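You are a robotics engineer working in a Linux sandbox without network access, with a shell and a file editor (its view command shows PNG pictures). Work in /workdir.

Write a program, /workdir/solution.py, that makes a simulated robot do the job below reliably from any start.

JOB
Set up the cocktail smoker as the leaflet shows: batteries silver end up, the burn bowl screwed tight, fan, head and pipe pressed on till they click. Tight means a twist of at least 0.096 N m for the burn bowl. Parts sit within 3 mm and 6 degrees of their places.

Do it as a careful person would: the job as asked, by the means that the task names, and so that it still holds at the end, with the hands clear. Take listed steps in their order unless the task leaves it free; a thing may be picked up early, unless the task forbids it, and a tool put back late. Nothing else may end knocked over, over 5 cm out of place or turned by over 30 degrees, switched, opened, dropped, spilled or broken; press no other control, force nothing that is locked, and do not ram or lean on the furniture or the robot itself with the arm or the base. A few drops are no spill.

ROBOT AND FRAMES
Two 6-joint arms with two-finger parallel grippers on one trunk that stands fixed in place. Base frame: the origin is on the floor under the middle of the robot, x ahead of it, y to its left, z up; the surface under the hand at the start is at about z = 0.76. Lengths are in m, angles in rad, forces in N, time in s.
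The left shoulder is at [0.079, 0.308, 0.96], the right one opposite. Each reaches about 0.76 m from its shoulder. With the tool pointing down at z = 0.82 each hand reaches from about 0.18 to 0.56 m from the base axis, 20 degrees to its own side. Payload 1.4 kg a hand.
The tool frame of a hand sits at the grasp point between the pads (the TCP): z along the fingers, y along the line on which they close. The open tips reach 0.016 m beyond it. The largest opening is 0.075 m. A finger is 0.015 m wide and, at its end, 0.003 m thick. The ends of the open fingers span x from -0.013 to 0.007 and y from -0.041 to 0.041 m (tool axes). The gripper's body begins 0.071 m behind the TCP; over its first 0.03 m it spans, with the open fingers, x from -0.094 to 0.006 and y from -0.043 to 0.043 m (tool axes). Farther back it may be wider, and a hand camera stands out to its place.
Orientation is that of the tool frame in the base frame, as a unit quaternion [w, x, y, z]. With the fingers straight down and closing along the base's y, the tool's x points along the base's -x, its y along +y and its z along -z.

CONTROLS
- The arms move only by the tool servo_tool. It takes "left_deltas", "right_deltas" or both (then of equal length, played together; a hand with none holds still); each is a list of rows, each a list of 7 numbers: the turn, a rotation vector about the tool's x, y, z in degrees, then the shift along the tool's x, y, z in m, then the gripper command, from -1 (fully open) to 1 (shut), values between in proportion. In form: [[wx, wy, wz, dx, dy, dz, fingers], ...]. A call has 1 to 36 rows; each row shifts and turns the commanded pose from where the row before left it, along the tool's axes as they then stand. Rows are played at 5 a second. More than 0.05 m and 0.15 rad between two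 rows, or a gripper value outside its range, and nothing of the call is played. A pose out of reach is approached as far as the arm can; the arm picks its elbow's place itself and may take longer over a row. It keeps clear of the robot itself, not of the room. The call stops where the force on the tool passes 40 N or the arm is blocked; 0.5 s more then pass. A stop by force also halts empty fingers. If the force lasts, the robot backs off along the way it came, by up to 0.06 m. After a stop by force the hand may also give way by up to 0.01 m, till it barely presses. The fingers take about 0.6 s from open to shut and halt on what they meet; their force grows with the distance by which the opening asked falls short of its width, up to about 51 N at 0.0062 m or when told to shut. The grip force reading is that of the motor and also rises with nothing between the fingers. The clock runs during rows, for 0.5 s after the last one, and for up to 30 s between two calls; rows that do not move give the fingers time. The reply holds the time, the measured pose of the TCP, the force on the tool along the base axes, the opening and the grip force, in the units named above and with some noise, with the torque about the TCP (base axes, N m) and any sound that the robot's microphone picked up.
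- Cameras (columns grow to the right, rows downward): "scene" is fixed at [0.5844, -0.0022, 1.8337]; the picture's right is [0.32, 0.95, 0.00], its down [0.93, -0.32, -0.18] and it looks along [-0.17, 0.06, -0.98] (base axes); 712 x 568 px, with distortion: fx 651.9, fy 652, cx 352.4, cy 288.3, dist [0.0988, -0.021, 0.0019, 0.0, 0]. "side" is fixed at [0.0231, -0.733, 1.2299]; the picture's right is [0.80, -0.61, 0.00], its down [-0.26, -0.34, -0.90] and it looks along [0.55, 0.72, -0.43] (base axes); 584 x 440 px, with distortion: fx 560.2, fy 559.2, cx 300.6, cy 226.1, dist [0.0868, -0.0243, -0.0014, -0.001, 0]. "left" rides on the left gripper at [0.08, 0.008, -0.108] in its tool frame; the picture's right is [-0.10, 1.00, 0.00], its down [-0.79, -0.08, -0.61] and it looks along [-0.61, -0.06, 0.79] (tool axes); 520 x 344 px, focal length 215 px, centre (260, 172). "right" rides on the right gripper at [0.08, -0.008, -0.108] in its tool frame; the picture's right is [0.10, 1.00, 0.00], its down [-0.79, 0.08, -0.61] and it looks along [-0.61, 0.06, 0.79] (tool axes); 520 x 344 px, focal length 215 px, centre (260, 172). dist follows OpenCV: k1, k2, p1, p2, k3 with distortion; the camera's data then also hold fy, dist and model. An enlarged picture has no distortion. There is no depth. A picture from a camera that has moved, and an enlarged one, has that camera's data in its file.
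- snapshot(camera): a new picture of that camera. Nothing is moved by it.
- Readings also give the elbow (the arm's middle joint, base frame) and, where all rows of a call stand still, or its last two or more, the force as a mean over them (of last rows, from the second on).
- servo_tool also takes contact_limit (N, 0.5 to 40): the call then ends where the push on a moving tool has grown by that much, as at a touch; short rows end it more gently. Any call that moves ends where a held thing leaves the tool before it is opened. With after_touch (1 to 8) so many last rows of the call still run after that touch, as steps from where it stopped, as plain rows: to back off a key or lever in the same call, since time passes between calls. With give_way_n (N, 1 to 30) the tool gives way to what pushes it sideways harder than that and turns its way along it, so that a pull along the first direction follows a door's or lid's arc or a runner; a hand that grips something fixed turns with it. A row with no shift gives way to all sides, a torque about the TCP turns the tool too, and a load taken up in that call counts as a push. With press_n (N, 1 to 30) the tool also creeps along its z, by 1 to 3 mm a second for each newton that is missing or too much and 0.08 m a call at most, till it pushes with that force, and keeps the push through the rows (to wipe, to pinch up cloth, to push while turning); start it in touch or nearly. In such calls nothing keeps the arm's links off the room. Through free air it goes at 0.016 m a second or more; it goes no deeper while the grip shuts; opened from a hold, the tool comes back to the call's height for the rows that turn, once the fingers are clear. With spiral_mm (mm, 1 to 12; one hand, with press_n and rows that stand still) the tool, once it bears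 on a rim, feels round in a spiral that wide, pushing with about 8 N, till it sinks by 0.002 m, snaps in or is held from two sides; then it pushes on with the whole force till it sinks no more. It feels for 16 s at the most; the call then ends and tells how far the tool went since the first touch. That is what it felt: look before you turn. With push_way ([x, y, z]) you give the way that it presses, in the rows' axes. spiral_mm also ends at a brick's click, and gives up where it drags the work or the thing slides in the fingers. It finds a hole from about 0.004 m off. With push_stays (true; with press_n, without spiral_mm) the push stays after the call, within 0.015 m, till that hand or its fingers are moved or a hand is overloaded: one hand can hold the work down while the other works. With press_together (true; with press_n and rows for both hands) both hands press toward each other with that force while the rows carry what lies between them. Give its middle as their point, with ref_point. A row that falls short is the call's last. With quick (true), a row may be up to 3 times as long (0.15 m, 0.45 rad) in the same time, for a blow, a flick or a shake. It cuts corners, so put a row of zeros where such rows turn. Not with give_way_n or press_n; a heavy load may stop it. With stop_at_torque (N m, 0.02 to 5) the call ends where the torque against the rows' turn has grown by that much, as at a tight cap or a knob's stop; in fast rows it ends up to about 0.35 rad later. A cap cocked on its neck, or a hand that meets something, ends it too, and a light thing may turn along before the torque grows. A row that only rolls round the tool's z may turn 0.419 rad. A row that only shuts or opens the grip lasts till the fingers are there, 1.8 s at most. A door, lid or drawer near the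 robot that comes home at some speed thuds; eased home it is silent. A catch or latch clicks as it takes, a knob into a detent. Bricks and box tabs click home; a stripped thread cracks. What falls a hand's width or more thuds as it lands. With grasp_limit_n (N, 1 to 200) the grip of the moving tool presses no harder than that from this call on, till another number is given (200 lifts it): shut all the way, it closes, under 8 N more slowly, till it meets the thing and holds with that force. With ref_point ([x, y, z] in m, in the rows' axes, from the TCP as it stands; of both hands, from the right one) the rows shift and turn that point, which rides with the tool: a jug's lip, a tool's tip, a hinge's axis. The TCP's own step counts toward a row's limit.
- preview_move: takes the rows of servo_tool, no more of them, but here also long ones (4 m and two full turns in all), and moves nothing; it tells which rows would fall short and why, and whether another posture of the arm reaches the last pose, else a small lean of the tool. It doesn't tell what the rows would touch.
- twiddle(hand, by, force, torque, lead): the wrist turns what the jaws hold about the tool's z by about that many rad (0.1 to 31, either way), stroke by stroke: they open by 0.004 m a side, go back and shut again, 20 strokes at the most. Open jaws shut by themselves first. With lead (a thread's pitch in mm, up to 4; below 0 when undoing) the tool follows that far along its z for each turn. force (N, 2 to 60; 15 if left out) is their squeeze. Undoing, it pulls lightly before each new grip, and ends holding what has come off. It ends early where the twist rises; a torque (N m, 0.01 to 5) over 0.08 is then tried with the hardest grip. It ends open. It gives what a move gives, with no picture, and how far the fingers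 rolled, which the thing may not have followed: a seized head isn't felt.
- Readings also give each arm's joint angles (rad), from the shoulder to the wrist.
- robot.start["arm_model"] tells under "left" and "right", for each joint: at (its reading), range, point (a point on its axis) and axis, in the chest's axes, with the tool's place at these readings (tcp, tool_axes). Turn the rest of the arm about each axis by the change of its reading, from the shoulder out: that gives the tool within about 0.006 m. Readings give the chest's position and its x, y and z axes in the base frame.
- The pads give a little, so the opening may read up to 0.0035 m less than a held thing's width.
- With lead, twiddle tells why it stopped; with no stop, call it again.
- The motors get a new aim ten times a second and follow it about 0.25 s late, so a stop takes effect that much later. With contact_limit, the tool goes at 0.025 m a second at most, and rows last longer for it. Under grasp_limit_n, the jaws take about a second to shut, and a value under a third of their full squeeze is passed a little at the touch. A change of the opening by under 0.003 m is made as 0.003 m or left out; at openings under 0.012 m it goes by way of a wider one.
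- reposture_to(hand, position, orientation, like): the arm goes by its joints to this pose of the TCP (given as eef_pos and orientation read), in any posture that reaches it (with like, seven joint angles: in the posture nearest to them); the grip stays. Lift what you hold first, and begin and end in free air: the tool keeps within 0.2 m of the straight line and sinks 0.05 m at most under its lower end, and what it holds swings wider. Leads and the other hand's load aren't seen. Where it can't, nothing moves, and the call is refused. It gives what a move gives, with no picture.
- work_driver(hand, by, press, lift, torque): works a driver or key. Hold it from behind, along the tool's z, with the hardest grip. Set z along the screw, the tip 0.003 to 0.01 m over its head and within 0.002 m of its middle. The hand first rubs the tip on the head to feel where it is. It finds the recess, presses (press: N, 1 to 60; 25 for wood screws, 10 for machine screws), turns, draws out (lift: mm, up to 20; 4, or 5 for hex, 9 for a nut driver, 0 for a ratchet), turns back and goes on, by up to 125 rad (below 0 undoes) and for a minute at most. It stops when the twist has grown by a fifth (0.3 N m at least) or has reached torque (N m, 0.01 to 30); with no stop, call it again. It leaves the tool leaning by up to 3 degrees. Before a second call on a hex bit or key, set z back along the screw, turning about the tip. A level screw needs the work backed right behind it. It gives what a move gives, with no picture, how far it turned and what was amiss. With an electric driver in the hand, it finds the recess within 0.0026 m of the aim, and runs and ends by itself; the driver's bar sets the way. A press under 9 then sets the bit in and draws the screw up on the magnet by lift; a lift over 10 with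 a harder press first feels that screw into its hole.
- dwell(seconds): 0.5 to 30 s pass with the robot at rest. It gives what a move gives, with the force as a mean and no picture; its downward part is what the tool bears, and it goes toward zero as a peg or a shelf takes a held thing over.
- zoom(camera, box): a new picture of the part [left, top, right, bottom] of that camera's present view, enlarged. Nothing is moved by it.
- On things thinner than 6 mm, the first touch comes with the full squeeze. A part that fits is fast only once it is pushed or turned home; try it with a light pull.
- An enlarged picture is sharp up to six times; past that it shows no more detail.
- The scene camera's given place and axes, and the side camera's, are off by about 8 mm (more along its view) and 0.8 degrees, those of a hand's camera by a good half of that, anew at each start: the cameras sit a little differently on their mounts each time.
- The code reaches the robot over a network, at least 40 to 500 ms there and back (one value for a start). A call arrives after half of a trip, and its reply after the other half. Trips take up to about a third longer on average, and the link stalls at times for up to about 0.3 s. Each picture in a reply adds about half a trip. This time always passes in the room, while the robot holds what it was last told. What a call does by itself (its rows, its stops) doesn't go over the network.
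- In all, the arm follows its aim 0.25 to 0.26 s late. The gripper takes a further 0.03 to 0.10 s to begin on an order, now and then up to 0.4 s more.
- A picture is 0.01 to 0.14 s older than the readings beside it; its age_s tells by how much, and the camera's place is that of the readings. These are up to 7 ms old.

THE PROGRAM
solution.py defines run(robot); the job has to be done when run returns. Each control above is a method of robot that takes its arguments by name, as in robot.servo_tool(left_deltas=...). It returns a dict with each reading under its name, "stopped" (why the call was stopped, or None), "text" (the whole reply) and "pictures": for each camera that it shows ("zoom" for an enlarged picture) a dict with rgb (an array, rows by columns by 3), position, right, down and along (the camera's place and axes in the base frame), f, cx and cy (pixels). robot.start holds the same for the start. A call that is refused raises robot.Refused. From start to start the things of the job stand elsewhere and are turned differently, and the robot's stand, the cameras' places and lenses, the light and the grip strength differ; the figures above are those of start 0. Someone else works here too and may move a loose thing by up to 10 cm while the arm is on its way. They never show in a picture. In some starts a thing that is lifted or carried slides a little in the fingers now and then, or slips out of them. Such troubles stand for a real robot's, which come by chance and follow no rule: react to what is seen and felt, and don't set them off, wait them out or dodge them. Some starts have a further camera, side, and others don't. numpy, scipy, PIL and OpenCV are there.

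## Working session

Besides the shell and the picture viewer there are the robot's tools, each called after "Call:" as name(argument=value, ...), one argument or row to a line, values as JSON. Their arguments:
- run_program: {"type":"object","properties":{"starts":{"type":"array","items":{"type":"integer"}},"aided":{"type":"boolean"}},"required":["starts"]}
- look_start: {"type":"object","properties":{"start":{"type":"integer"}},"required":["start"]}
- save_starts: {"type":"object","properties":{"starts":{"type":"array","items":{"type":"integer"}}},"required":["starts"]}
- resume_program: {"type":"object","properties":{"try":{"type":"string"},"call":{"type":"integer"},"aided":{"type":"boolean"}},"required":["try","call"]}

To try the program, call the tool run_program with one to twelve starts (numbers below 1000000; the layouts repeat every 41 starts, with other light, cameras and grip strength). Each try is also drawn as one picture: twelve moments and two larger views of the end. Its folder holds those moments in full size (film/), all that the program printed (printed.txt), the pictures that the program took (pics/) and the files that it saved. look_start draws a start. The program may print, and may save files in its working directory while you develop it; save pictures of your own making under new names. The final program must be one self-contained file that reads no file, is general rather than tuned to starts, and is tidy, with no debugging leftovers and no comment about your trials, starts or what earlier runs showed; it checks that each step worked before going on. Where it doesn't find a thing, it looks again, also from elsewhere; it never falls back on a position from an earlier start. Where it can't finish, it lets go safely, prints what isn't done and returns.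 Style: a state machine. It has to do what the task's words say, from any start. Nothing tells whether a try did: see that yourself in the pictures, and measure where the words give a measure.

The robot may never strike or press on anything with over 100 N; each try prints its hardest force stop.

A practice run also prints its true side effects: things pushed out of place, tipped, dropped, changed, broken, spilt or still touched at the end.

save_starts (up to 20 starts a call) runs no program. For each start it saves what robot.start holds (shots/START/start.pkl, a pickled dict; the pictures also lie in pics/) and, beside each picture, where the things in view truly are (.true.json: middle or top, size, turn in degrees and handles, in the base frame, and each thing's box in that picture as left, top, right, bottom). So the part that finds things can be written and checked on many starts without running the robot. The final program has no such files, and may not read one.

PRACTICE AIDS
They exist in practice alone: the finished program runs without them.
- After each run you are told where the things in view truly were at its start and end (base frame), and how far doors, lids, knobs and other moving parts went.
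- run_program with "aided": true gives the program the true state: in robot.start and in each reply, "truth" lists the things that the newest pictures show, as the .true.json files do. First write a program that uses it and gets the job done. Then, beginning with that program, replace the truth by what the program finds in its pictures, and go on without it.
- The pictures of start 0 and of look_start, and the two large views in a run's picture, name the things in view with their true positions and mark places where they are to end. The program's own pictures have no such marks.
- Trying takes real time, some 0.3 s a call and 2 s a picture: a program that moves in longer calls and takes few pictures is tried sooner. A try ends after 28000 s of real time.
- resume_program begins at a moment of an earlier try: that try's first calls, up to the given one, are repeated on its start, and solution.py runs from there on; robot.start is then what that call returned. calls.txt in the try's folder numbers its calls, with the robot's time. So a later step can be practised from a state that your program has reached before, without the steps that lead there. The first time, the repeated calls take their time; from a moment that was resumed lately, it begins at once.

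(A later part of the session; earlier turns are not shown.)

```bash
cd /workdir && cat src/plan.py
```

```text
# ---------------------------------------------------------------- grips

@dataclass(frozen=True)
class Part:
    """How a part is held and where it goes; lengths in millimetres, forces in newtons."""
    base: str           # what it goes on
    seat: tuple         # where its foot is let go, in the axes of the base
    sink: float         # how far it goes down once it has met the base
    width: float        # between the pads
    tips: float         # height of the fingertips over its foot
    push: float = 0     # the most that it is pressed with while it is held
    crown: tuple = ()   # where the fingertips can press on it
    clicks: bool = False
    keyed: bool = False
    axis: float = 0     # where it is gripped along its x
    spare: float = 0    # how far from its foot it is picked up if it has tumbled
    squeeze: float = 35
    over: float = 22    # how high over the entry it is carried in
    fall: float = 0     # how far it sinks once it is let go
    play: float = 2.5   # how far aside it may end


PARTS = {
    "first battery": Part("board", (CELL_X, CELL_Y, 43.7), 32.7, 14.2, 36, 28, (0, 0, 50), spare=14),
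    "second battery": Part("board", (CELL_X, -CELL_Y, 43.7), 32.7, 14.2, 36, 28, (0, 0, 50), spare=14),
    "fan": Part("board", (MOTOR_X, 0, 82), 9.5, 32, 2, 28, (0, 0, 13.8), clicks=True, spare=6, squeeze=45),
    "head": Part("board", (UNIT_X, 0, UNIT_TOP), 6, 18, 31.5, 24, (-2, 0, LID), clicks=True, keyed=True, axis=SOCKET_X,
                 squeeze=60),
    "bowl": Part("head", (STUD_X, 0, LID), 8.8, 26.9, 12, spare=17),
    "pellet": Part("bowl", (0, 0, 12), 14, 15.1, 18, 4, (0, 0, 29.7), spare=9, squeeze=20),
    "glass": Part("board", (RING_X, 0, DECK), 6.5, 57, 42, squeeze=20),
    "ice": Part("glass", (0, 0, 48.5), 0, 40, 11, squeeze=15, over=28, fall=38, play=8),
    "dome": Part("board", (RING_X, 0, DECK), 6.5, 24, 113.5, squeeze=45, over=75),
    "pipe": Part("head", (SOCKET_X - LEG_X, 0, LID), 15.5, 9.9, 0, 32, (41, 0, BAR_Z + 5), clicks=True, keyed=True,
                 squeeze=60),
}
Plan = namedtuple("Plan", "cost arm pick put taker meeting grip", defaults=(np.inf, *[None] * 6))
HEADINGS = np.radians(np.arange(0, 360, 10))


def side_grip(point, heading, tilt):
    """Tool pose with a pad on each side of the upright through a point, the fingertips reaching down to it."""
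    R = tool_axes(heading, tilt)
    return pose(R, point + (8 * np.cos(tilt) + 8.5 * np.sin(tilt)) * MM * UP - R @ PAD)


def bar_grip(along, lean, heading, tilt):
    """Tool pose, in the pipe's axes, across its bar: tilted along it and leaning about it."""
    return pose(rx(lean) @ tool_axes(heading, tilt), np.array([along, 0, BAR_Z]) * MM) @ shift(3, 0, -5)


def fitting_grips(name):
    """Rows of grips, in the part's axes, that can put it in place, and what each row costs.

    The grips of one row differ only by a turn of a round part about its axis.
    """
    part = PARTS[name]
    if name == "pipe":
        specs = corners((-30, 0, 30), np.radians(np.arange(-100, 101, 10)), (0, np.pi), np.radians(np.arange(-30, 46, 15)))
        costs = 4 * np.abs(specs[:, 1]) + 6 * np.abs(specs[:, 3]) + (30 - specs[:, 0]) / 6
        return np.array([[bar_grip(*spec)] for spec in specs]), costs
    tilts, point = np.radians(np.arange(0, 66, 5)), np.array([part.axis, 0, part.tips]) * MM
    grips = np.array([[side_grip(point, heading, tilt) for heading in HEADINGS] for tilt in tilts])
    return (grips.reshape(-1, 1, 4, 4), np.repeat(5 * tilts, len(HEADINGS))) if part.keyed else (grips, 5 * tilts)


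def rescue_grips(name, P):
    """Grips, in the part's axes, that take it up from the tumbled pose P, and what each costs."""
    spots, specs = [((0, 0, PARTS[name].spare), P[:3, 2])], []
    if name == "pipe":
        spots = [((x, 0, BAR_Z), P[:3, 0]) for x in (-33, 0, 33)] + [((x, 0, 46), P[:3, 2]) for x in (LEG_X, -LEG_X)]
    for spot, axis in spots:
        point = apply(P, np.array(spot) * MM)
        point[2] = max(point[2] - 0.009, apply(P, SHAPES[name].points)[:, 2].min() + MM)
        headings = HEADINGS if abs(axis[2]) > 0.7 else np.arctan2(axis[1], axis[0]) + np.array([0, np.pi])
        specs += product([point], headings, np.radians(np.arange(-20, 51, 5)))
    return inv(P) @ np.array([side_grip(*spec) for spec in specs]), np.array([3 * abs(spec[2]) for spec in specs])


def backed(T, by):
    """The tool pose drawn back upward, the pads staying in their planes."""
    return moved(T, by * unit(UP - T[2, 1] * T[:3, 1]))


def strain(arm, tools, lift=0.0, gauge=None):
    """How ill each of the tool poses suits the arm, given that it has to come down to them from lift above."""
    q = ik(arm.hand, tools)
    slack, above = arm.slack(q), arm.slack(ik(arm.hand, moved(tools, lift * UP)))
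    cost = 12 * np.maximum(0.5 - slack, 0) + 12 * np.maximum(0.3 - above, 0)
    cost += 0.3 * q[..., 5] ** 2 + 2 * (q[..., 4] - np.pi / 2) ** 2
    cost[np.minimum(slack, above) < 0.08] = np.inf
    if gauge:
        room = np.array([min(gauge(backed(T, by)) for by in (0, 0.015)) for T in tools[cost < np.inf]])
        cramped = np.maximum(0.008 - room, 0) / 0.003 + (room < 0.001) * (15 - room / MM)
        cost[cost < np.inf] += np.where(room > -0.01, cramped, np.inf)
    return cost


class Planner:
    """Chooses the arms and the grips that take a part from where it is to its goal."""

    def __init__(self, room, name, goal, failed):
        self.room, self.name, self.part, self.failed = room, name, PARTS[name], failed
        self.place, (self.grips, self.costs) = room.places[name], fitting_grips(name)
        self.puts = {}
        for arm in room.arms.values():
            gauge = room.gauge(arm, self.part.width + 5, [*SIDE, name, *["glass"] * (name == "ice")])
            costs = strain(arm, goal @ self.grips, (self.part.sink + self.part.over) * MM, gauge)
            if name == "pipe":
                rolled = [turned(goal, rot(goal[:3, 0] * a), apply(goal, BAR_Z * MM * UP)) for a in (-0.12, 0.12)]
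                costs = (costs + np.minimum(np.max([strain(arm, P @ self.grips, 0.02) for P in rolled], 0), 20)) / 2
            self.puts[arm] = self.costs + costs.min(1), goal @ self.grips[range(len(costs)), costs.argmin(1)]

    def picking(self, arm, grips):
        """What it costs to pick the part up by each grip; those like one that has failed cost more."""
        tools = self.place @ grips
        costs = strain(arm, tools, 0.05, self.room.gauge(arm, min(self.part.width + 14, OPEN), SIDE))
        for T in self.failed:
            costs += 3 * (np.abs((tools - T) * [1, 1, 1, 10]).max((-2, -1)) < 0.3)
        return costs

    def direct(self, arm):
        picks, (puts, tools) = self.picking(arm, self.grips), self.puts[arm]
        row = (picks.min(1) + puts).argmin()
        return Plan(picks[row].min() + puts[row], arm, self.place @ self.grips[row, picks[row].argmin()], tools[row])

    def relayed(self, giver, taker):
        """One hand picks the part up and passes it to the other, which turns it farther than one wrist can."""
        firsts, picks = (self.grips[:, 0], self.costs / 8) if upright(self.place) else rescue_grips(self.name, self.place)
        picks, (puts, tools) = picks + self.picking(giver, firsts), self.puts[taker]
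        chosen = [k for k in picks.argsort()[:60] if picks[k] < picks.min() + 15]
        rows = [(row, G) for row in puts.argsort() if puts[row] < puts.min() + 20 for G in self.grips[row, ::3]][:60]
        if not chosen or not rows:
            return Plan()
        turns = np.radians(corners(range(0, 360, 15), range(0, 121, 30), range(0, 360, 30)))
        middle = pose(p=-SHAPES[self.name].middle)
        meetings = np.array([pose(rz(a) @ ry(b) @ rz(c), [0.33, 0, 0.96]) @ middle for a, b, c in turns])
        gives = np.array([picks[k] + strain(giver, meetings @ firsts[k]) + turns[:, 1] for k in chosen])
        takes = np.array([puts[row] + strain(taker, meetings @ G, 0.02) for row, G in rows])
        totals = np.array([(give + takes).min(1) for give in gives])
        best, width = Plan(), round(self.part.width + 14)
        for a, b in zip(*np.unravel_index(totals.argsort(None), totals.shape)):
            if totals[a, b] >= best.cost:
                break
            first, (row, second) = firsts[chosen[a]], rows[b]
            room = min(self.room.clearance(apply(one, hand_skin(width)), [(hand_shape(width), other)])
                       for one, other in permutations((first, second)))
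            cost = totals[a, b] + max(0.02 - room, 0) / 0.003
            if room > 0.004 and cost < best.cost:
                best = Plan(cost, giver, self.place @ first, tools[row], taker, meetings[(gives[a] + takes[b]).argmin()], second)
        return best

    def best(self):
        arms = self.room.arms.values()
        plans = [self.direct(arm) for arm in arms] if upright(self.place) else []
        if not plans or self.name == "pipe":
            plans += [self.relayed(*pair) for pair in permutations(arms)]
        return min(plans, key=lambda plan: plan.cost)
```

```bash
cd /workdir && cat src/head.py src/arm.py src/room.py
```

```text
"""Sets up the cocktail smoker in the order of its leaflet.

Things are found by fitting edge models to the pictures. The board serves as the target on which both
arms and their cameras are calibrated, and every part is lined up by two cameras before it goes in.
"""
import re
from collections import Counter, namedtuple
from contextlib import suppress
from copy import copy
from dataclasses import dataclass
from enum import Enum, auto
from functools import cached_property, lru_cache
from itertools import combinations, permutations, product, takewhile

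import cv2
import numpy as np
from scipy import ndimage
from scipy.optimize import least_squares
from scipy.spatial import ConvexHull
from scipy.spatial.transform import Rotation

MM = 0.001
TABLE = 0.76
UP = np.array([0.0, 0.0, 1.0])
SIDE = {"left": 1.0, "right": -1.0}


# ---------------------------------------------------------------- one arm

STIFFNESS = np.array([80.0, 80.0, 80.0, 14.0, 10.0, 10.0])
FRICTION = np.array([5.0, 14.0, 6.5, 4.0, 5.5, 4.5]) * 1e-3
OPEN = 75.0
PAD, TIP = np.array([[-2, 0, 8], [5.5, 0, 16]]) * MM


class Slipped(Exception):
    """A held part has left the fingers."""


class Blocked(Exception):
    """An arm has met something on its way."""


class Link:
    """The robot and its latest readings."""

    def __init__(self, robot):
        self.robot, self.readings = robot, robot.start


class Eye:
    """One of the robot's cameras."""

    def __init__(self, link, name):
        self.link, self.name = link, name
        picture = link.robot.start["pictures"][name]
        self.mount, self.frame = camera_pose(picture), np.array(picture["rgb"].shape[1::-1])
        self.f, self.centre = picture["f"], np.array([picture["cx"], picture["cy"]])

    @property
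    def camera(self):
        return self.mount

    def picture(self, box=None):
        if box is None:
            return self.link.robot.snapshot(camera=self.name)["pictures"][self.name]
        return self.link.robot.zoom(camera=self.name, box=[float(v) for v in box])["pictures"]["zoom"]


class Arm(Eye):
    """One arm. Joint angles and poses are the true ones: the readings corrected by the calibration.

    A joint comes to rest short of its aim by its friction, and off it by its sag; aims allow for both.
    """

    def __init__(self, link, hand):
        super().__init__(link, hand)
        self.hand = hand
        self.command, self.aimed, self.opening = self.read_pose(), ik(hand, self.read_pose()), OPEN
        self.offsets, self.sag, self.bare, self.way = np.zeros((4, 6))
        self.mount = self.given_mount = inv(self.read_pose()) @ self.mount
        self.heard, self.load, self.hold, self.adrift = "", None, np.eye(4), False

    def read(self, name):
        return self.link.readings[f"{self.hand}_{name}"]

    def read_pose(self):
        w, x, y, z = self.read("orientation")
        return pose(Rotation.from_quat([x, y, z, w]).as_matrix(), self.read("eef_pos"))

    @property
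    def joints(self):
        return ik(self.hand, self.read_pose()) + self.offsets

    @property
    def tool(self):
        return fk(self.hand, self.joints)

    @property
    def camera(self):
        return self.tool @ self.mount

    @property
    def width(self):
        return self.read("grip_width") / MM

    def slack(self, q):
        """How far the joints are from their nearest limit, in rad; 0.08 m of reach to spare count as one."""
        read = q - self.offsets
        spare = (UPPER + FORE) * (1 - np.cos(np.maximum(np.minimum(q, read)[..., 2] - FORE_BEND, 0) / 2))
        return np.minimum(np.minimum(read - Q_MIN, Q_MAX - read).min(-1), spare / 0.08)

    def aim(self, q, force=0.0, point=np.zeros(3)):
        """The aim at which the joints rest at q while a point of the tool bears down with force."""
        aim = q - self.offsets + self.sag + self.way * FRICTION
        if force:
            lever = fk(self.hand, q)[:3, :3] @ point
            aim = aim + force * jacobian(self.hand, q).T @ np.r_[-UP, np.cross(lever, -UP)] / STIFFNESS
        return aim

    def play(self, aims, **options):
        """Sends joint aims as rows, rounded as the robot takes them. Tells whether all of them were played."""
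        commands, rows = [self.command], []
        for aim in aims:
            start, end = commands[-1], fk(self.hand, np.clip(aim, Q_MIN + 0.02, Q_MAX - 0.01))
            far, turn = gap(start, end)
            count = int(max(far / 0.045, turn / 0.14)) + 1
            for k in range(count):
                step = untwist(inv(commands[-1]) @ between(start, end, (k + 1) / count))
                turn, slide = np.round(np.degrees(step[:3]), 2), np.round(step[3:], 4)
                rows.append([*turn.tolist(), *slide.tolist(), float(1 - 2 * self.opening / OPEN)])
                commands.append(commands[-1] @ pose(rot(np.radians(turn)), slide))
        for first in range(0, len(rows), 36):
            reply = self.link.robot.servo_tool(**{self.hand + "_deltas": rows[first:first + 36]}, **options)
            self.link.readings = reply
            self.heard += " ".join(line for line in reply["text"].splitlines() if line.startswith("heard"))
            short = re.search(r"out of reach.*?row (\d+)", reply["text"])
            if reply["stopped"] or short:
                self.command, self.way, self.adrift = self.read_pose(), np.zeros(6), not reply["stopped"]
                if self.adrift and gap(*commands[first + int(short[1]) - 1:][:2])[0] < 0.008:
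                    self.command = commands[first + int(short[1]) - 1]
                self.aimed = ik(self.hand, self.command)
                if self.load and "left the tool" in (reply["stopped"] or ""):
                    raise Slipped
                return False
        self.command, self.aimed = commands[-1], aims[-1]
        return True

    def anchor(self):
        """A row that fell short leaves the commanded pose unsure; after a free move it follows from the readings."""
        if self.adrift:
            self.aimed, self.adrift = self.aim(self.joints), False
            self.command = fk(self.hand, self.aimed)

    def follow(self, path, pace=1.0, force=0.0, **options):
        """Goes through the joint angles in path, easing in and out; pace 1 is 0.15 m or 0.5 rad a second."""
        path = np.array(path)
        tools = [fk(self.hand, q) for q in path]
        steps = [max(gap(a, b)[0] / 0.03, gap(a, b)[1] / 0.1, 1e-6) / pace for a, b in zip(tools, tools[1:])]
        length = np.r_[0, np.cumsum(steps)]
        count = int(length[-1]) + 3
        done = np.cumsum(np.minimum(np.minimum(np.arange(count) + 1, count - np.arange(count)), 2.5))
        points = np.array([np.interp(np.r_[0, done] / done[-1] * length[-1], length, joint) for joint in path.T]).T
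        aims, turning = [], points[0].copy()
        for q in points[1:]:
            goes = np.abs(q - turning) > 0.001
            self.way = np.where(goes, np.sign(q - turning), self.way)
            turning = np.where(goes, q, turning)
            aims.append(self.aim(q, force, PAD))
        return self.play(aims + aims[-1:], **options)

    def line(self, start, end):
        far, turn = gap(start, end)
        return [ik(self.hand, between(start, end, part)) for part in np.linspace(0, 1, int(max(far / 0.01, turn / 0.05)) + 2)]

    def glide(self, T, pace=1.0, **options):
        """Takes the tool to T in a straight line."""
        return self.follow(self.line(self.tool, T), pace, **options)

    def settle(self, T, point, within):
        """Brings a point of the tool to where T puts it, with every joint's friction taken up for going on down."""
        goal, sag = ik(self.hand, T), self.sag
        trend = ik(self.hand, moved(T, -0.01 * UP)) - goal
        self.way = np.where(np.abs(trend) > 0.002, np.sign(trend), np.where(self.way == 0, 1, self.way))
        back = self.way * (2 * FRICTION + 0.006)
        for _ in range(3):
            self.play([self.aim(goal) - back * part for part in (1, 1, 0.4, 0.15, 0, 0)])
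            miss = np.linalg.norm((apply(T, point) - apply(self.tool, point)) * [1, 1, 0.6])
            self.sag = self.sag + np.clip(goal - self.joints, -0.012, 0.012) * np.clip(miss / 0.004, 0.4, 0.9)
            if miss < within:
                break
        if miss > 0.003:
            self.sag = sag
        return miss <= 0.003

    def lower(self, by, speed, force=0.0):
        """Goes straight down from where it is, at speed in m a second, and ends bearing down with force."""
        start, aim = self.tool, self.aimed - self.aim(self.joints)
        depths = np.linspace(0, by, int(by / speed / 0.2) + 2)[1:]
        steps = [(ik(self.hand, moved(start, -depth * UP)), 0.0) for depth in depths]
        steps += [(steps[-1][0], force * part) for part in (0.5, 1, 1, 1)]
        return self.play([aim + self.aim(q, load, PAD) for q, load in steps])

    def weigh(self, T):
        """Allows for the weight of a load that has just been lifted to T."""
        if T[2, 3] - self.tool[2, 3] > 0.003:
            self.sag = self.sag + 0.8 * np.clip(ik(self.hand, T) - self.joints, -0.04, 0.04) * [0, 1, 1, 1, 1, 0]

    def unload(self):
        """Takes the load to be borne elsewhere, and aims at where the arm is, so that it won't spring when it lets go."""
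        self.load, self.sag, self.way = None, self.bare, np.zeros(6)
        self.aimed = self.aim(self.joints)

    def lean(self, T, point, forces):
        """Keeps the tool at T while a point of it bears down with each of the forces in turn."""
        return self.play([self.aim(ik(self.hand, T), force, point) for force in forces])

    def grip(self, opening, force=200.0):
        """Sets the fingers' opening in millimetres, with no more squeeze than force."""
        self.opening = float(np.clip(opening, 0, OPEN))
        return self.play([self.aimed] * 3, grasp_limit_n=float(force))


# ---------------------------------------------------------------- keeping clear

FAR = 0.06
DETOURS = ((0, 0, 0), (0.04, 0, 0), (0.08, 0, 0), (0.08, 0.05, 0), (0.02, 0, 0.08), (0.12, 0.03, 0), (0.12, 0.09, 0),
           (0.08, 0.03, 0.1), (0.17, 0.07, 0), (0.22, 0.12, 0))    # up, toward the shoulder, to the arm's own side


def skin(block, step):
    """Points over the faces of a block that is given by its eight corners."""
    block = block.reshape(2, 2, 2, 3)
    sizes = [np.linalg.norm(np.diff(block, axis=k), axis=-1).max() for k in range(3)]
    grid = np.array(list(product(*[np.linspace(0, 1, int(size / step) + 2) for size in sizes])))
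    grid = grid[((grid == 0) | (grid == 1)).any(1)]
    return np.einsum("ni,nj,nk,ijkd->nd", *np.stack([1 - grid, grid], -1).transpose(1, 0, 2), block)


@lru_cache(None)
def hand_skin(width):
    return np.vstack([skin(block, np.clip(4 - block[:, 2].max() / 6, 4, 14)) for block in hand_blocks(width)]) * MM


def headroom(points, tools):
    """How far the points of a hand are from coming too near the table, at a tool pose or at each of several."""
    return (tools[..., 2, :3] @ points.T + tools[..., 2, 3:] - TABLE + np.clip(points[:, 2], -0.01, 0.012)).min(-1)


class Room:
    """Where the things stand, and ways for the hands among them."""

    def __init__(self, arms):
        self.arms, self.places = arms, {}

    def standing(self):
        return {name: (SHAPES[name], T) for name, T in {"fixtures": UPRIGHT, **self.places}.items()}

    def bodies(self, but=None):
        """Shapes and poses of the standing things, and of the hands and their loads save for the arm but."""
        found = self.standing()
        for arm in self.arms.values():
            if arm is not but:
                found[arm.hand] = hand_shape(round(max(arm.width, 0))), arm.tool
                if arm.load:
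                    found[arm.load] = SHAPES[arm.load], arm.tool @ arm.hold
        return found

    def ground(self, point):
        """Height of what lies under a point: one of the wooden plates, or the table."""
        for name, top in (("board", DECK), ("rack", RACK_TOP), ("stand", RACK_TOP)):
            if name in self.places and (np.abs(apply(inv(self.places[name]), point)[:2]) < SHAPES[name].box[1, :2]).all():
                return TABLE + top * MM
        return TABLE

    @staticmethod
    def clearance(points, bodies):
        least = FAR
        for shape, T in bodies:
            least = shape.distance(apply(inv(T), points), least)
        return least

    def gauge(self, arm, width, ignore=()):
        """A function that tells how near this hand, at a tool pose, comes to anything; its tips may touch the table."""
        bodies, points = [body for name, body in self.bodies(arm).items() if name not in ignore], hand_skin(round(width))
        return lambda T: min(self.clearance(apply(T, points), bodies), headroom(points, T))

    def route(self, arm, goal, margin):
        """Joint angles from here to goal: the shortest way that keeps the margin, else the clearest."""
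        points = hand_skin(round(max(arm.width, 0) if arm.load else arm.opening))
        if arm.load:
            points = np.vstack([points, apply(arm.hold, SHAPES[arm.load].points)])
        bodies = list(self.bodies(arm).values())

        def room_at(T):
            return min(self.clearance(apply(T, points), bodies), apply(T, points)[:, 2].min() - TABLE)

        def waypoint(q, lift, back, aside):
            T = fk(arm.hand, q)
            inward = unit((shoulder(arm.hand) - T[:3, 3]) * [1, 1, 0]) * min(back, max(T[0, 3] - 0.3, 0))
            T = moved(T, inward + [0, aside * SIDE[arm.hand], max(min(end[2, 3] for end in ends) + lift - T[2, 3], 0)])
            return np.clip(ik(arm.hand, T), np.minimum(Q_MIN + arm.offsets + [0.1, 0.1, 0.5, 0.1, 0.1, 0.1], q),
                           np.maximum(Q_MAX + arm.offsets - 0.08, q))

        ends = [fk(arm.hand, q) for q in (arm.joints, goal)]
        tight = [(T, room_at(T) - 0.002) for T in ends]
        routes = []
        for detour in DETOURS:
            stops = [arm.joints, waypoint(arm.joints, *detour), waypoint(goal, *detour), goal]
            path = np.vstack([np.linspace(a, b, int(np.abs(b - a).max() / 0.04) + 2) for a, b in zip(stops, stops[1:])])
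            spare = min(room_at(T) - min(margin, *(room + 0.2 * gap(T, end)[0] for end, room in tight))
                        for T in (fk(arm.hand, q) for q in path))
            if spare >= 0:
                return path
            routes.append((spare - 0.03 * sum(detour), path))
        return max(routes, key=lambda route: route[0])[1]

    def travel(self, arm, T, margin=0.03):
        if not arm.follow(self.route(arm, ik(arm.hand, T), margin), 0.8 if arm.load else 1.2):
            raise Blocked
        arm.anchor()

    def hover(self, arm, x, y, z, tilt):
        """Takes the hand to a place in the air on its own side, facing away from its shoulder."""
        spot = np.array([x, y * SIDE[arm.hand], z])
        T = pose(tool_axes(bearing(arm.hand, spot), tilt), spot)
        if gap(arm.tool, T)[0] > 0.02:
            self.travel(arm, T, 0.04)

    def park(self, arm):
        self.hover(arm, 0.2, 0.44, 1.08, 0.55)
```

```bash
cd /workdir && cat src/sight.py src/things.py
```

```text
# ---------------------------------------------------------------- seeing

Search = namedtuple("Search", "span step grain least")
SEARCHES = {"board": Search(360, 6, 5, 0.5), "rack": Search(360, 8, 4, 0.55), "first battery": Search(1, 1, 1.2, 0.55),
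            "second battery": Search(1, 1, 1.2, 0.55), "pellet": Search(1, 1, 1.2, 0.6), "stand": Search(360, 8, 4, 0.5),
            "pipe": Search(360, 5, 2, 0.55), "head": Search(360, 12, 3, 0.55), "fan": Search(36, 12, 1.5, 0.6),
            "bowl": Search(1, 1, 1.5, 0.55), "mould": Search(1, 1, 2, 0.6), "ice": Search(1, 1, 1.5, 0.55),
            "dome": Search(1, 1, 3, 0.45), "glass": Search(1, 1, 2, 0.42)}
LOOKOUTS = ((0.33, 0.3, 1.05, 0.4), (0.33, 0.14, 1.02, 0.2), (0.44, 0.36, 1.0, 0.5), (0.27, 0.32, 1.0, 0.1))
BOARD_VIEWS = ((10, 0, 0.16, 0.17), (25, 30, 0.12, 0.15), (20, -40, 0.12, 0.16), (30, 0, 0.08, 0.14),
               (0, 0, 0.22, 0.14), (5, 25, 0.2, 0.2), (35, -20, 0.1, 0.19))


def upright(T):
    return T[2, 2] > 0.7


class Sight:
    """Takes pictures, finds the things in them, and calibrates the arms."""

    def __init__(self, link, room):
        self.link, self.room = link, room
        self.scene = Eye(link, "scene")
        self.sightings, self.fingers, self.boards = [], {}, {}

    def overview(self, eye, count):
        """A camera's whole view, put together from count by count enlarged parts."""
        boxes = [np.r_[np.maximum(eye.frame * at / count - 4, 0), np.minimum(eye.frame * (at + 1) / count + 4, eye.frame)]
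                 for at in corners(range(count), range(count))]
        return View(mosaic([eye.picture(box) for box in boxes]), eye.camera)

    def look(self, eye, points=None, margin=0.0):
        """A view from a camera, enlarged on the points if there are any."""
        box = None
        if points is not None:
            c = apply(inv(eye.camera), points)
            depth = np.maximum(c[:, 2:], 0.03)
            pixels, pad = eye.centre + eye.f * c[:, :2] / depth, eye.f * margin / depth.min()
            low, high = np.clip([pixels.min(0) - pad, pixels.max(0) + pad], 0, eye.frame)
            half = eye.frame / 2 * np.clip(((high - low) / eye.frame).max(), 1 / 6, 1)
            middle = np.clip((low + high) / 2, half, eye.frame - half)
            box = np.r_[middle - half, middle + half]
        view = View(eye.picture(box), eye.camera)
        view.blockers = list(self.room.bodies().values())
        return view

    def prospect(self, arm, T, *hands):
        """The view, without a picture, that a hand would have at the tool pose T, past these other hands."""
        view = View({"rgb": np.zeros((*arm.frame[::-1], 0)), "f": arm.f, "cx": arm.centre[0], "cy": arm.centre[1]},
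                    T @ arm.mount)
        view.blockers = [*self.room.standing().values(), *hands]
        return view

    def overviews(self, first):
        """Views of the table, one after another: from the scene camera, then from the hands, first one first."""
        arms = sorted(self.room.arms.values(), key=lambda arm: arm is not first)
        for arm in arms:
            self.room.park(arm)
        yield self.overview(self.scene, 3)
        for lookout, arm in product(LOOKOUTS, arms):
            if not arm.load:
                arm.opening = OPEN
                self.room.hover(arm, *lookout)
                yield self.overview(arm, 3)

    def spot(self, view, shape, search, shunned):
        """Best fit of a shape that stands on the table or on a plate, clear of the other things and the shunned places."""
        reach = np.clip((view.eye[2] - TABLE) * (0.09 if search.span > 1 else 0.055), 0.03, 0.1)
        spots = corners(np.arange(0.26 + reach, 0.82, 2 * reach), np.arange(-0.55 + reach, 0.58, 2 * reach), [TABLE])
        spots = spots[view.inside(view.project(spots), -0.1 * view.size.max())]
        poses = [pose(rz(a), p) for a in np.radians(np.arange(0, search.span, search.step)) for p in spots]
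        view.blockers = others = list(self.room.bodies().values())

        def grounded(T):
            T = moved(T, (view.eye - T[:3, 3]) * (self.room.ground(T[:3, 3]) - TABLE) / (view.eye[2] - TABLE))
            free = (all(np.linalg.norm(T[:2, 3] - place[:2]) > max(0.7 * shape.box[1, 0], 0.02) for place in shunned)
                    and self.room.clearance(apply(T, shape.points), others) > -0.015
                    and self.room.clearance(apply(T, [shape.middle]), others) > 0)
            return T if free and view.share(shape, T) > 0.4 else None

        found = sweep(view, shape, poses, 1.45 * reach, search.grain * MM, best=8, grounded=grounded)
        fits = [refine([view], shape, T, spread((0.3, 0.3, 6), (6, 6, 2)), 0.006, rounds=4) for T in found]
        return best_fit([fit._replace(support=fit.support - 0.3 * (1 - view.share(shape, fit.pose)) ** 2) for fit in fits])

    def survey(self, view, layouts, shunned):
        """The places of the things in whichever layout fits a view from above best; nothing if none fits."""
        found, best, view = {}, 0, view.matte() if list(layouts[0]) == ["pipe"] else view
        for layout in layouts:
            name, rest = next(iter(layout.items()))
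            search = SEARCHES[name]
            if abs(rest[2, 2]) < 0.7 and search.span < 360:
                search = search._replace(span=360, step=12)
            fit = self.spot(view, Shape.joined([(SHAPES[member], at) for member, at in layout.items()]), search, shunned)
            if fit.support > max(search.least, best):
                T = pose(rz(yaw_of(fit.pose)), [*fit.pose[:2, 3], self.room.ground(fit.pose[:3, 3])])
                found, best = {member: T @ at for member, at in layout.items()}, fit.support
        return found

    def vantage(self, arm, target, tilt, swing, back, up):
        """Tool pose that lies back from and above the target, or None if the arm can't be there."""
        heading = bearing(arm.hand, target) + np.radians(swing) * np.array([0.6, 1])
        T = pose(tool_axes(heading[1], np.radians(tilt)), target + up * UP - back * rz(heading[0])[:, 0])
        free = arm.slack(ik(arm.hand, T)) > 0.12 and self.room.gauge(arm, OPEN)(T) > 0.035
        return T if free else None

    def post(self, arm, worker, tools, staying):
        """The tool pose from which a hand best sees the board and the load of the working hand at its tool poses.

        Poses near the present one are worth so much more as staying says. None if there is no room anywhere.
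        """
        shape, hand = SHAPES[worker.load], hand_shape(round(OPEN))
        target = apply(np.mean(tools, 0) @ worker.hold, shape.middle)
        across = unit(target - (tools[-1] @ worker.mount)[:3, 3])

        def worth(T):
            views = [self.prospect(arm, T, (hand, T), (hand_shape(round(worker.width)), tool)) for tool in tools]
            seen = sum(view.share(shape, tool @ worker.hold) for view, tool in zip(views, tools))
            ray = target - views[0].eye
            return (seen + views[-1].share(SHAPES["board"], self.room.places["board"])
                    + np.linalg.norm(np.cross(across, unit(ray))) - 2 * np.linalg.norm(ray)
                    + staying * (gap(arm.tool, T)[0] < 0.001 + 0.05 * (staying < 0)))

        specs = product((25, 45), -SIDE[arm.hand] * np.array([-15, 0, 15, 30, 45]), (0.19, 0.24, 0.29), (0.07, 0.13))
        posts = [T for T in (arm.tool, *(self.vantage(arm, target, *spec) for spec in specs)) if T is not None
                 and self.room.clearance(apply(T, hand_skin(round(OPEN))), [(hand, tool) for tool in tools]) > 0.025]
        return max(posts, key=worth, default=None)

    def fit_board(self, arm, reach):
        """Fit of the board, within reach of its known place, as this hand's camera sees it."""
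        shape, B = SHAPES["board"], self.room.places["board"]
        views = [self.look(arm)]
        rolls = np.radians(np.arange(-9, 10, 3)) if reach > 0.02 else [0.0]
        axis = unit(B[:3, 3] - views[0].eye)
        found = sweep(views[0], shape, [turned(B, rot(axis * a), B[:3, 3]) for a in rolls], reach, 2 * MM)
        B = best_fit([refine(views, shape, T, spread(4, 10), 0.008, rounds=4) for T in found] or
                     [Fit(B, None, 0, 0, 0)]).pose
        for xs, height in (((45, 120), 85), ((-115, -10), 25)):
            views.append(self.look(arm, apply(B, corners(xs, (-35, 35), (15, height)) * MM), 0.005))
        return refine(views, shape, B, spread(4, 10), 0.004)

    def locate(self, views, name, guesses, reach, slack, lies=False):
        """Fit of a thing that is within reach of one of the guessed poses, the first by preference.

        It may lean off that pose by about slack degrees. If it lies on something, it is about as high as guessed.
        """
        shape, cov, fits = SHAPES[name], spread((slack, slack, 5), 4), []
        yaws = np.radians({"fan": (-9, 0, 9, 18), "head": (-8, -4, 0, 4, 8), "pipe": (-6, -3, 0, 3, 6)}.get(name, (0,)))
        for T in guesses:
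            poses = [T @ pose(rz(a)) for a in yaws]
            if lies:
                poses += [turned(T, rz(a), apply(T, shape.middle)) for a in (-0.12, -0.06, 0.06, 0.12)]
            starts = [T] + [S for view in views for S in sweep(view, shape, poses, reach, 0.8 * MM, 2, copy if lies else None)]
            fits.append(best_fit([refine(views, shape, S, cov, 0.002, rounds=4) for S in starts]))
        return best_fit(fits) if best_fit(fits).support > fits[0].support + 0.04 else fits[0]

    def board_for(self, arm):
        """Where this hand's camera has the board, or None if it sees too little of it."""
        known = self.boards.get(arm)
        if known is None or max(gap(known[0], arm.camera)) > 0.0005:
            fits = (self.fit_board(arm, reach) for reach in (0.012, 0.11))
            sound = (fit.pose for fit in fits if fit.support > 0.5 and np.sqrt(np.diag(fit.cov)[3:]).max() < MM)
            self.boards[arm] = arm.camera, next(sound, None)
        return self.boards[arm][1]

    def views_of(self, name, T, reach):
        """Close views of a thing near the pose T on the board, each camera put right by what it sees of the board."""
        views = []
        for arm in self.room.arms.values():
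            if self.board_for(arm) is not None:
                change = self.room.places["board"] @ inv(self.board_for(arm))
                views.append(self.look(arm, apply(inv(change) @ T, SHAPES[name].points), reach))
                views[-1].camera = change @ arm.camera
        return views

    def fit_fingers(self, arm, views):
        """Finds the camera's mount from views of the fingers, taken at the present opening."""
        shape, prior = finger_shape(arm.width), inv(arm.given_mount)
        for view in views:
            view.camera, view.blockers = np.eye(4), []
        cov = np.linalg.inv(adjoint(prior)) @ spread(0.6, 4) @ np.linalg.inv(adjoint(prior)).T
        starts = [moved(prior, np.array(by) * MM) for by in product((-5, 0, 5), repeat=3)]
        fit = best_fit([refine(views, shape, T, cov, 0.003, prior, 4) for T in starts])
        if fit.support > 0.45:
            self.fingers[arm.hand] = fit.pose, fit.cov + spread(0.1, 0.2)
        else:
            self.fingers[arm.hand] = prior, cov
        return fit

    def calibrate(self, arm):
        """Views the board from several sides to find the arm's joint offsets. Tells whether enough views fitted."""
        finger_views, count = [], 0
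        arm.opening = 44.0
        for spec in BOARD_VIEWS:
            T = self.vantage(arm, apply(self.room.places["board"], [-0.03 * SIDE[arm.hand], 0, 0.03]), *spec)
            if count == 5 or T is None:
                continue
            self.room.travel(arm, T, 0.04)
            fit = self.fit_board(arm, 0.07 if count == 0 else 0.035 if count == 1 else 0.015)
            finger_views.append(self.look(arm, apply(arm.tool, corners((-25, 7), (-32, 32), (-25, 16)) * MM)))
            if fit.support > 0.6:
                count += 1
                self.sightings.append((arm, arm.joints - arm.offsets, inv(fit.pose) @ arm.camera))
                self.solve()
        self.fit_fingers(arm, finger_views)
        self.solve()
        return count >= 3

    def solve(self):
        """Joint offsets, camera mounts and board pose that explain all sightings of the board."""
        arms = list(self.room.arms.values())
        board = self.room.places["board"]
        priors = [self.fingers.get(arm.hand, (inv(arm.given_mount), spread(0.6, 4))) for arm in arms]
        weights = [np.linalg.cholesky(np.linalg.inv(cov)).T for _, cov in priors]

        def unpack(x):
            mounts = [inv(tool @ twist(m)) for (tool, _), m in zip(priors, x[15:].reshape(2, 6))]
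            return board @ pose(rz(x[0]), [x[1], x[2], 0]), x[3:15].reshape(2, 6), mounts

        def misses(x):
            B, offsets, mounts = unpack(x)
            out = [x[:3] / [0.015, 0.015, 0.015], x[3:15] / 0.08, weights[0] @ x[15:21], weights[1] @ x[21:]]
            for arm, q, camera in self.sightings:
                k = arms.index(arm)
                miss = untwist(inv(fk(arm.hand, q + offsets[k]) @ mounts[k]) @ B @ camera)
                out += [np.degrees(miss[:3]) / 0.2, miss[3:] / (0.7 * MM)]
            return np.concatenate(out)

        B, offsets, mounts = unpack(least_squares(misses, np.zeros(27), loss="soft_l1", f_scale=2, x_scale=0.01).x)
        for arm, offset, mount in zip(arms, offsets, mounts):
            arm.offsets, arm.mount = offset, mount
        change = B @ inv(board)
        self.scene.mount = change @ self.scene.mount
        self.room.places.update({name: change @ T for name, T in self.room.places.items()})


# ---------------------------------------------------------------- the things; origins lie in the middle of the foot

UNIT_X, UNIT_TOP, RING_X, DECK, MOTOR_X, MOTOR_TOP = 82, 73.7, -62, 18.6, 94, 80.5
CELL_X, CELL_Y, SOCKET_X, STUD_X, LID = 62.6, 10.2, -24.5, 18, 29.3
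RACK_TOP, LEG_X, BAR_Z, SHORT_LEG = 14, 61, 78, 34


def board_shape():
    s = Shape()
    s.plate(135, 72, 18, DECK, 3, (30, 16, 4))
    s.rim(oblong(38.1, 27.2, 2.5, (18, 13, 0)), (UNIT_X, 0, DECK), (0, 90), "both", GREY)
    s.uprights(UNIT_X, 38.1, 27.2, np.linspace(DECK + 3, UNIT_TOP - 3, 16), GREY, 2)
    s.prism(corners((-37.6, 37.6), (-26.8, 26.8), [0]), (UNIT_X, 0), 0, UNIT_TOP - 0.4)
    for r, out, count in ((51.1, 0, 60), (25.5, 180, 40)):
        s.rim(circle(r, count), (RING_X, 0, DECK), (out, 90), "both", GREY)
        s.rim(circle(r, count), (RING_X, 0, 25.1), (out, 90), "outline", GREY, 3.5)
    return s


def works_shape():
    """What shows of the motor unit's top until the head is on."""
    s = Shape()
    s.rim(oblong(38.1, 27.2, 2.5, (18, 13, 0)), (UNIT_X, 0, UNIT_TOP), (0, 90), "outline", GREY, 2)
    s.rim(oblong(31.8, 20.2, 1, (18, 13, 0)), (UNIT_X, 0, 79.5), (20, 90), "outline", GREY)
    for xs, ys in (((-33, 33), (19.5, 22)), ((-33, 33), (-22, -19.5)), ((30.5, 33), (-22, 22)), ((-33, -30.5), (-22, 22))):
        s.prism(corners(xs, ys, [0]), (UNIT_X, 0), 70, 78.8)
    s.rim(circle(9.1, 28), (MOTOR_X, 0, MOTOR_TOP), (0, 90), "any")
    s.lathe(MOTOR_X, 2.47, np.linspace(82, 89, 5))
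    s.prism(circle(2.5, 8)[0], (MOTOR_X, 0), 70, 90.5)
    for y in (CELL_Y, -CELL_Y):
        s.rim(circle(9.6, 20), (CELL_X, y, 76.4), (0, 90), "any", (1, 1, 1))
    return s


def rack_shape():
    s = Shape()
    s.plate(80, 26, 8, RACK_TOP, 2.5, (24, 8, 2))
    for x in (-52, 0):
        s.rim(circle(10.5, 16), (x, 0, 28), (0, 90), "any")
        s.prism(circle(10, 12)[0], (x, 0), RACK_TOP, 28)
    return s


def stand_shape():
    """The pipe's holder, in the pipe's axes."""
    s = Shape()
    s.plate(86, 28, 8, RACK_TOP, 2.5, (24, 8, 2))
    for x, top in ((LEG_X, 28), (-LEG_X, 28 + SHORT_LEG)):
        s.lathe(x, 8.6, np.arange(RACK_TOP + 2, top, 4))
        s.prism(circle(8.6, 12)[0], (x, 0), RACK_TOP, top)
    return s


def battery_shape():
    s = Shape()
    s.lathe(0, 7.1, np.linspace(2, 32, 18), BLUE)
    s.lathe(0, 7.1, np.linspace(34.5, 47, 8))
    s.rim(circle(7.1, 24), (0, 0, 33.4), (-5, 5), "both", WARM)
    s.rim(circle(7.1, 24), (0, 0, 48.2), (0, 90), "any", fillet=0.1)
    s.rim(circle(7.1, 24), (0, 0, 0), (0, -90), "outline", BLUE, 0.3)
    s.rim(circle(2.4, 10), (0, 0, 50.1), (0, 90), "outline", fillet=0.3)
    s.prism(circle(7.1, 16)[0], (0, 0), 0, 48.2)
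    return s


def pellet_shape():
    s = Shape()
    s.lathe(0, 7.55, np.linspace(2, 28, 16))
    s.rim(circle(7.55, 28), (0, 0, 29.7), (0, 90), "outline", fillet=1.3)
    s.rim(circle(7.55, 28), (0, 0, 0), (0, -90), "outline", fillet=1.3)
    s.prism(circle(7.2, 16)[0], (0, 0), 0.5, 29.5)
    return s


def fan_shape():
    s = Shape()
    s.rim(circle(16, 44), (0, 0, 0), (0, -90), "outline", WARM, 0.3)
    s.rim(circle(16, 44), (0, 0, 2), (0, 90), "outline", WARM, 0.3)
    s.rim(circle(5, 22), (0, 0, 13.8), (0, 90), "outline", LIGHT, 0.5)
    s.prism(circle(16, 20)[0], (0, 0), 0, 2)
    s.prism(circle(4.7, 10)[0], (0, 0), 0, 13.5)
    turns = np.array([rz(k * np.pi / 5) for k in range(10)])

    def all_round(points):
        return np.vstack([np.broadcast_to(points, (4, 3)) @ R.T for R in turns])

    for side in (1, -1):
        top, end = corners(np.linspace(7.5, 15, 4), [0.69 * side], [12.8]), corners([16.1], [0.69 * side], (3.5, 6, 9, 11.5))
        s.crease(all_round(top), all_round([0, side, 0]), UP, "any", LIGHT)
        s.crease(all_round(end), all_round([1, 0, 0]), all_round([0, side, 0]), "outline")
    for R in turns:
        s.prism(corners((0, 16.1), (-0.69, 0.69), [0]) @ R.T, (0, 0), 0, 12.8)
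    return s


def head_shape():
    s = Shape()
    s.rim(oblong(38, 27, 1, (20, 14, 0)), (0, 0, 0), (0, -90), "outline", GREY)
    s.uprights(0, 38, 27, np.linspace(2, 23, 8), GREY)
    s.rim(oblong(36.9, 26.1, 3, (20, 14, 0)), (0, 0, LID), (0, 90), "outline", GREY, 3.3)
    s.solid(np.vstack([corners((-38, 38), (-27, 27), (0, 24)), corners((-34, 34), (-23, 23), [LID - 0.3])]))
    s.boss(SOCKET_X, 9, LID, 44.8, WARM)
    s.lathe(STUD_X, 4.8, np.linspace(LID + 1, 35.5, 4), GOLD)
    s.rim(circle(4.05, 16), (STUD_X, 0, 38.1), (30, 90), "outline", GOLD)
    s.rim(circle(4.8, 16), (STUD_X, 0, LID), (0, 90), "both", GOLD)
    s.prism(circle(4.2, 12)[0], (STUD_X, 0), LID, 38.1)
    return s


def bowl_shape():
    s = Shape()
    s.lathe(0, 13.45, np.linspace(13, 25, 12), GOLD)
    s.lathe(0, np.linspace(10.1, 11.2, 6), np.linspace(1, 10.5, 6), GOLD)
    s.rim(circle(13.45, 36), (0, 0, 26.1), (0, 90), "outline", GOLD)
    s.rim(circle(13.45, 18), (0, 0, 26.1), (0, 90), "both")
    s.rim(circle(13.45, 36), (0, 0, 11.8), (0, -90), "outline")
    s.rim(circle(10.05, 28), (0, 0, 0), (0, -90), "outline", GOLD)
    s.rim(circle(11.1, 32), (0, 0, 26.1), (135, 90), "any")
    s.prism(circle(13.45, 18)[0], (0, 0), 11.8, 26.1)
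    s.prism(circle(10, 14)[0], (0, 0), 0, 11.8)
    return s


def pipe_shape():
    s = Shape()
    a = np.linspace(0, np.pi / 2, 7)
    bend = np.c_[LEG_X - 20 + 20 * np.cos(a), 0 * a, BAR_Z - 20 + 20 * np.sin(a)]
    s.tube(np.vstack([[LEG_X, 0, 0], bend, bend[::-1] * [-1, 1, 1], [-LEG_X, 0, SHORT_LEG]]), 4.95, 80, WARM)
    for x, z in ((LEG_X, 0), (-LEG_X, SHORT_LEG)):
        s.rim(circle(4.95, 12), (x, 0, z), (0, -90), "outline", WARM, 0.5)
    return s


def glass_shape():
    s = Shape()
    s.rim(circle(29.1, 48), (0, 0, 64), (0, 90), "any", SHADE)
    s.rim(circle(27, 48), (0, 0, 64), (180, 90), "any", SHADE)
    s.lathe(0, np.linspace(25.6, 28.9, 16), np.linspace(3, 61, 16), slope=-0.058)
    s.rim(circle(25.4, 30), (0, 0, 0), (-4, -90), "outline")
    s.solid(np.vstack([circle(25.4, 16)[0], circle(29.1, 16)[0] + 64 * UP]), clear=True)
    return s


def ice_shape():
    s = Shape()
    s.ball(20 * UP, 20, 48)
    return s


def mould_shape():
    s = Shape()
    s.rim(circle(22, 40), (0, 0, 9.8), (0, 90), "outline", BLUE)
    s.rim(circle(22, 40), (0, 0, 9.8), (0, 90), "both")
    s.rim(circle(22, 40), (0, 0, 0), (0, -90), "outline", BLUE)
    s.lathe(0, 22, np.linspace(1, 9, 4), BLUE)
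    s.prism(circle(22, 20)[0], (0, 0), 0, 9.8)
    return s


def dome_shape():
    s = Shape()
    a = np.linspace(0.08, 1.25, 12)
    r, z = 54.8 * np.cos(a), 65.5 + 47 * np.sin(a)
    s.lathe(0, 54.8, np.linspace(3, 65, 14))
    s.lathe(0, r, z, slope=np.arctan2(54.8 * np.sin(a), 47 * np.cos(a)))
    s.rim(circle(54.8, 40), (0, 0, 0), (0, -90), "outline")
    s.boss(0, 12, 110, 130, WARM)
    s.rim(circle(7.2, 20), (0, 0, 130), (135, 90), "any")
    s.solid(np.vstack([circle(55, 16)[0]] + [circle(u, 16)[0] + v * UP for u, v in zip(r[::3], z[::3])]), clear=True)
    return s


def leaflet_shape():
    """Only its bulk, in the board's axes: it stands behind the board like a tent."""
    s = Shape()
    s.solid(np.vstack([corners((-222, 224), (92, 250), [0]), corners((-222, 224), (155, 190), [295])]))
    return s


def fixtures_shape():
    """Bulk of the robot's base plate and of what stands to the right of the table, in the base frame."""
    s = Shape()
    for block in (((-200, 190), (-480, 480), (0, 855)), ((-500, 350), (-900, -470), (0, 930)),
                  ((350, 1200), (-900, -540), (0, 930)), ((580, 1200), (-900, -480), (0, 1060))):
        s.solid(corners(*block), clear=True)
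    return s


def finger_shape(width):
    """The outlines of both fingers as the hand's own camera sees them, in tool axes."""
    s = Shape()
    outer = np.array([[6, 1.61, 14.8], [6.45, 6.22, -12.75], [6.9, 8.6, -19.6], [7.45, 17.9, -42.6]])
    inner = np.array([[-8.1, 0, 14.8], [-17.5, 0, 4.7], [-29, 0, -12.6], [-59.2, 2.8, -42.6]])
    for side in (1, -1):
        for line, out in ((outer, side), (inner, -side)):
            line = (line + [0, width / 2, 0]) * [1, side, 1]
            for a, b in zip(line, line[1:]):
                s.wire(np.linspace(a, b, 10)[1:-1], b - a, [0, out, 0])
        s.wire(corners([4.5], side * (width / 2 + np.array([0.4, 0.8, 1.2])), [15.8]), [0, 1, 0], [0.5, 0, 1])
    return s


def hand_blocks(width):
    """Corners of the blocks that make up a gripper opened to width: fingers, body, motor, camera and its stalk."""
    sections = [corners((back, 6.5), (0, thick), [z]) for z, back, thick in
                ((16, -6, 2), (5, -17, 3.5), (-13, -29, 6.3), (-43, -59, 18), (-66, -90, 30))]
    blocks = [(np.stack([a, b], 1).reshape(8, 3) + [0, width / 2, 0]) * [1, side, 1]
              for side in (1, -1) for a, b in zip(sections, sections[1:])]
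    return blocks + [corners((-94, 8), (-48, 48), (-66, -104)), corners((-90, -8), (-38, 38), (-104, -205)),
                     corners((76, 106), (-24, 24), (-102, -136)), corners((-10, 80), (-12, 12), (-112, -132))]


@lru_cache(None)
def hand_shape(width):
    s = Shape()
    for block in hand_blocks(width):
        s.solid(block, clear=block[:, 0].max() > 50)
    return s


def lying(radius, length):
    return shift(-length / 2, 0, radius) @ pose(ry(np.pi / 2))


def capsized(height):
    return shift(0, 0, height) @ pose(ry(np.pi))


UPRIGHT = np.eye(4)
SHAPES = {"board": Shape.joined([(board_shape(), UPRIGHT), (works_shape(), UPRIGHT)]), "rack": rack_shape(),
          "stand": stand_shape(), "first battery": battery_shape(), "second battery": battery_shape(),
          "pellet": pellet_shape(), "fan": fan_shape(), "head": head_shape(), "bowl": bowl_shape(), "pipe": pipe_shape(),
          "glass": glass_shape(), "ice": ice_shape(), "mould": mould_shape(), "dome": dome_shape(),
          "leaflet": leaflet_shape(), "fixtures": fixtures_shape()}
HOLDERS = {"rack": {"first battery": shift(-52, 0, RACK_TOP), "second battery": shift(0, 0, RACK_TOP),
                    "pellet": shift(52, 0, RACK_TOP)},
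           "stand": {"pipe": shift(0, 0, RACK_TOP)}, "mould": {"ice": shift(0, 0, 3)}}
TUMBLED = {"first battery": [lying(7.1, 50)], "second battery": [lying(7.1, 50)], "pellet": [lying(7.55, 30)],
           "fan": [capsized(13.8), lying(16, 13)], "bowl": [capsized(26.1), lying(13.45, 26)],
           "pipe": [shift(0, 40 * way, 4.95) @ pose(rx(way * np.pi / 2)) for way in (1, -1)]}
```

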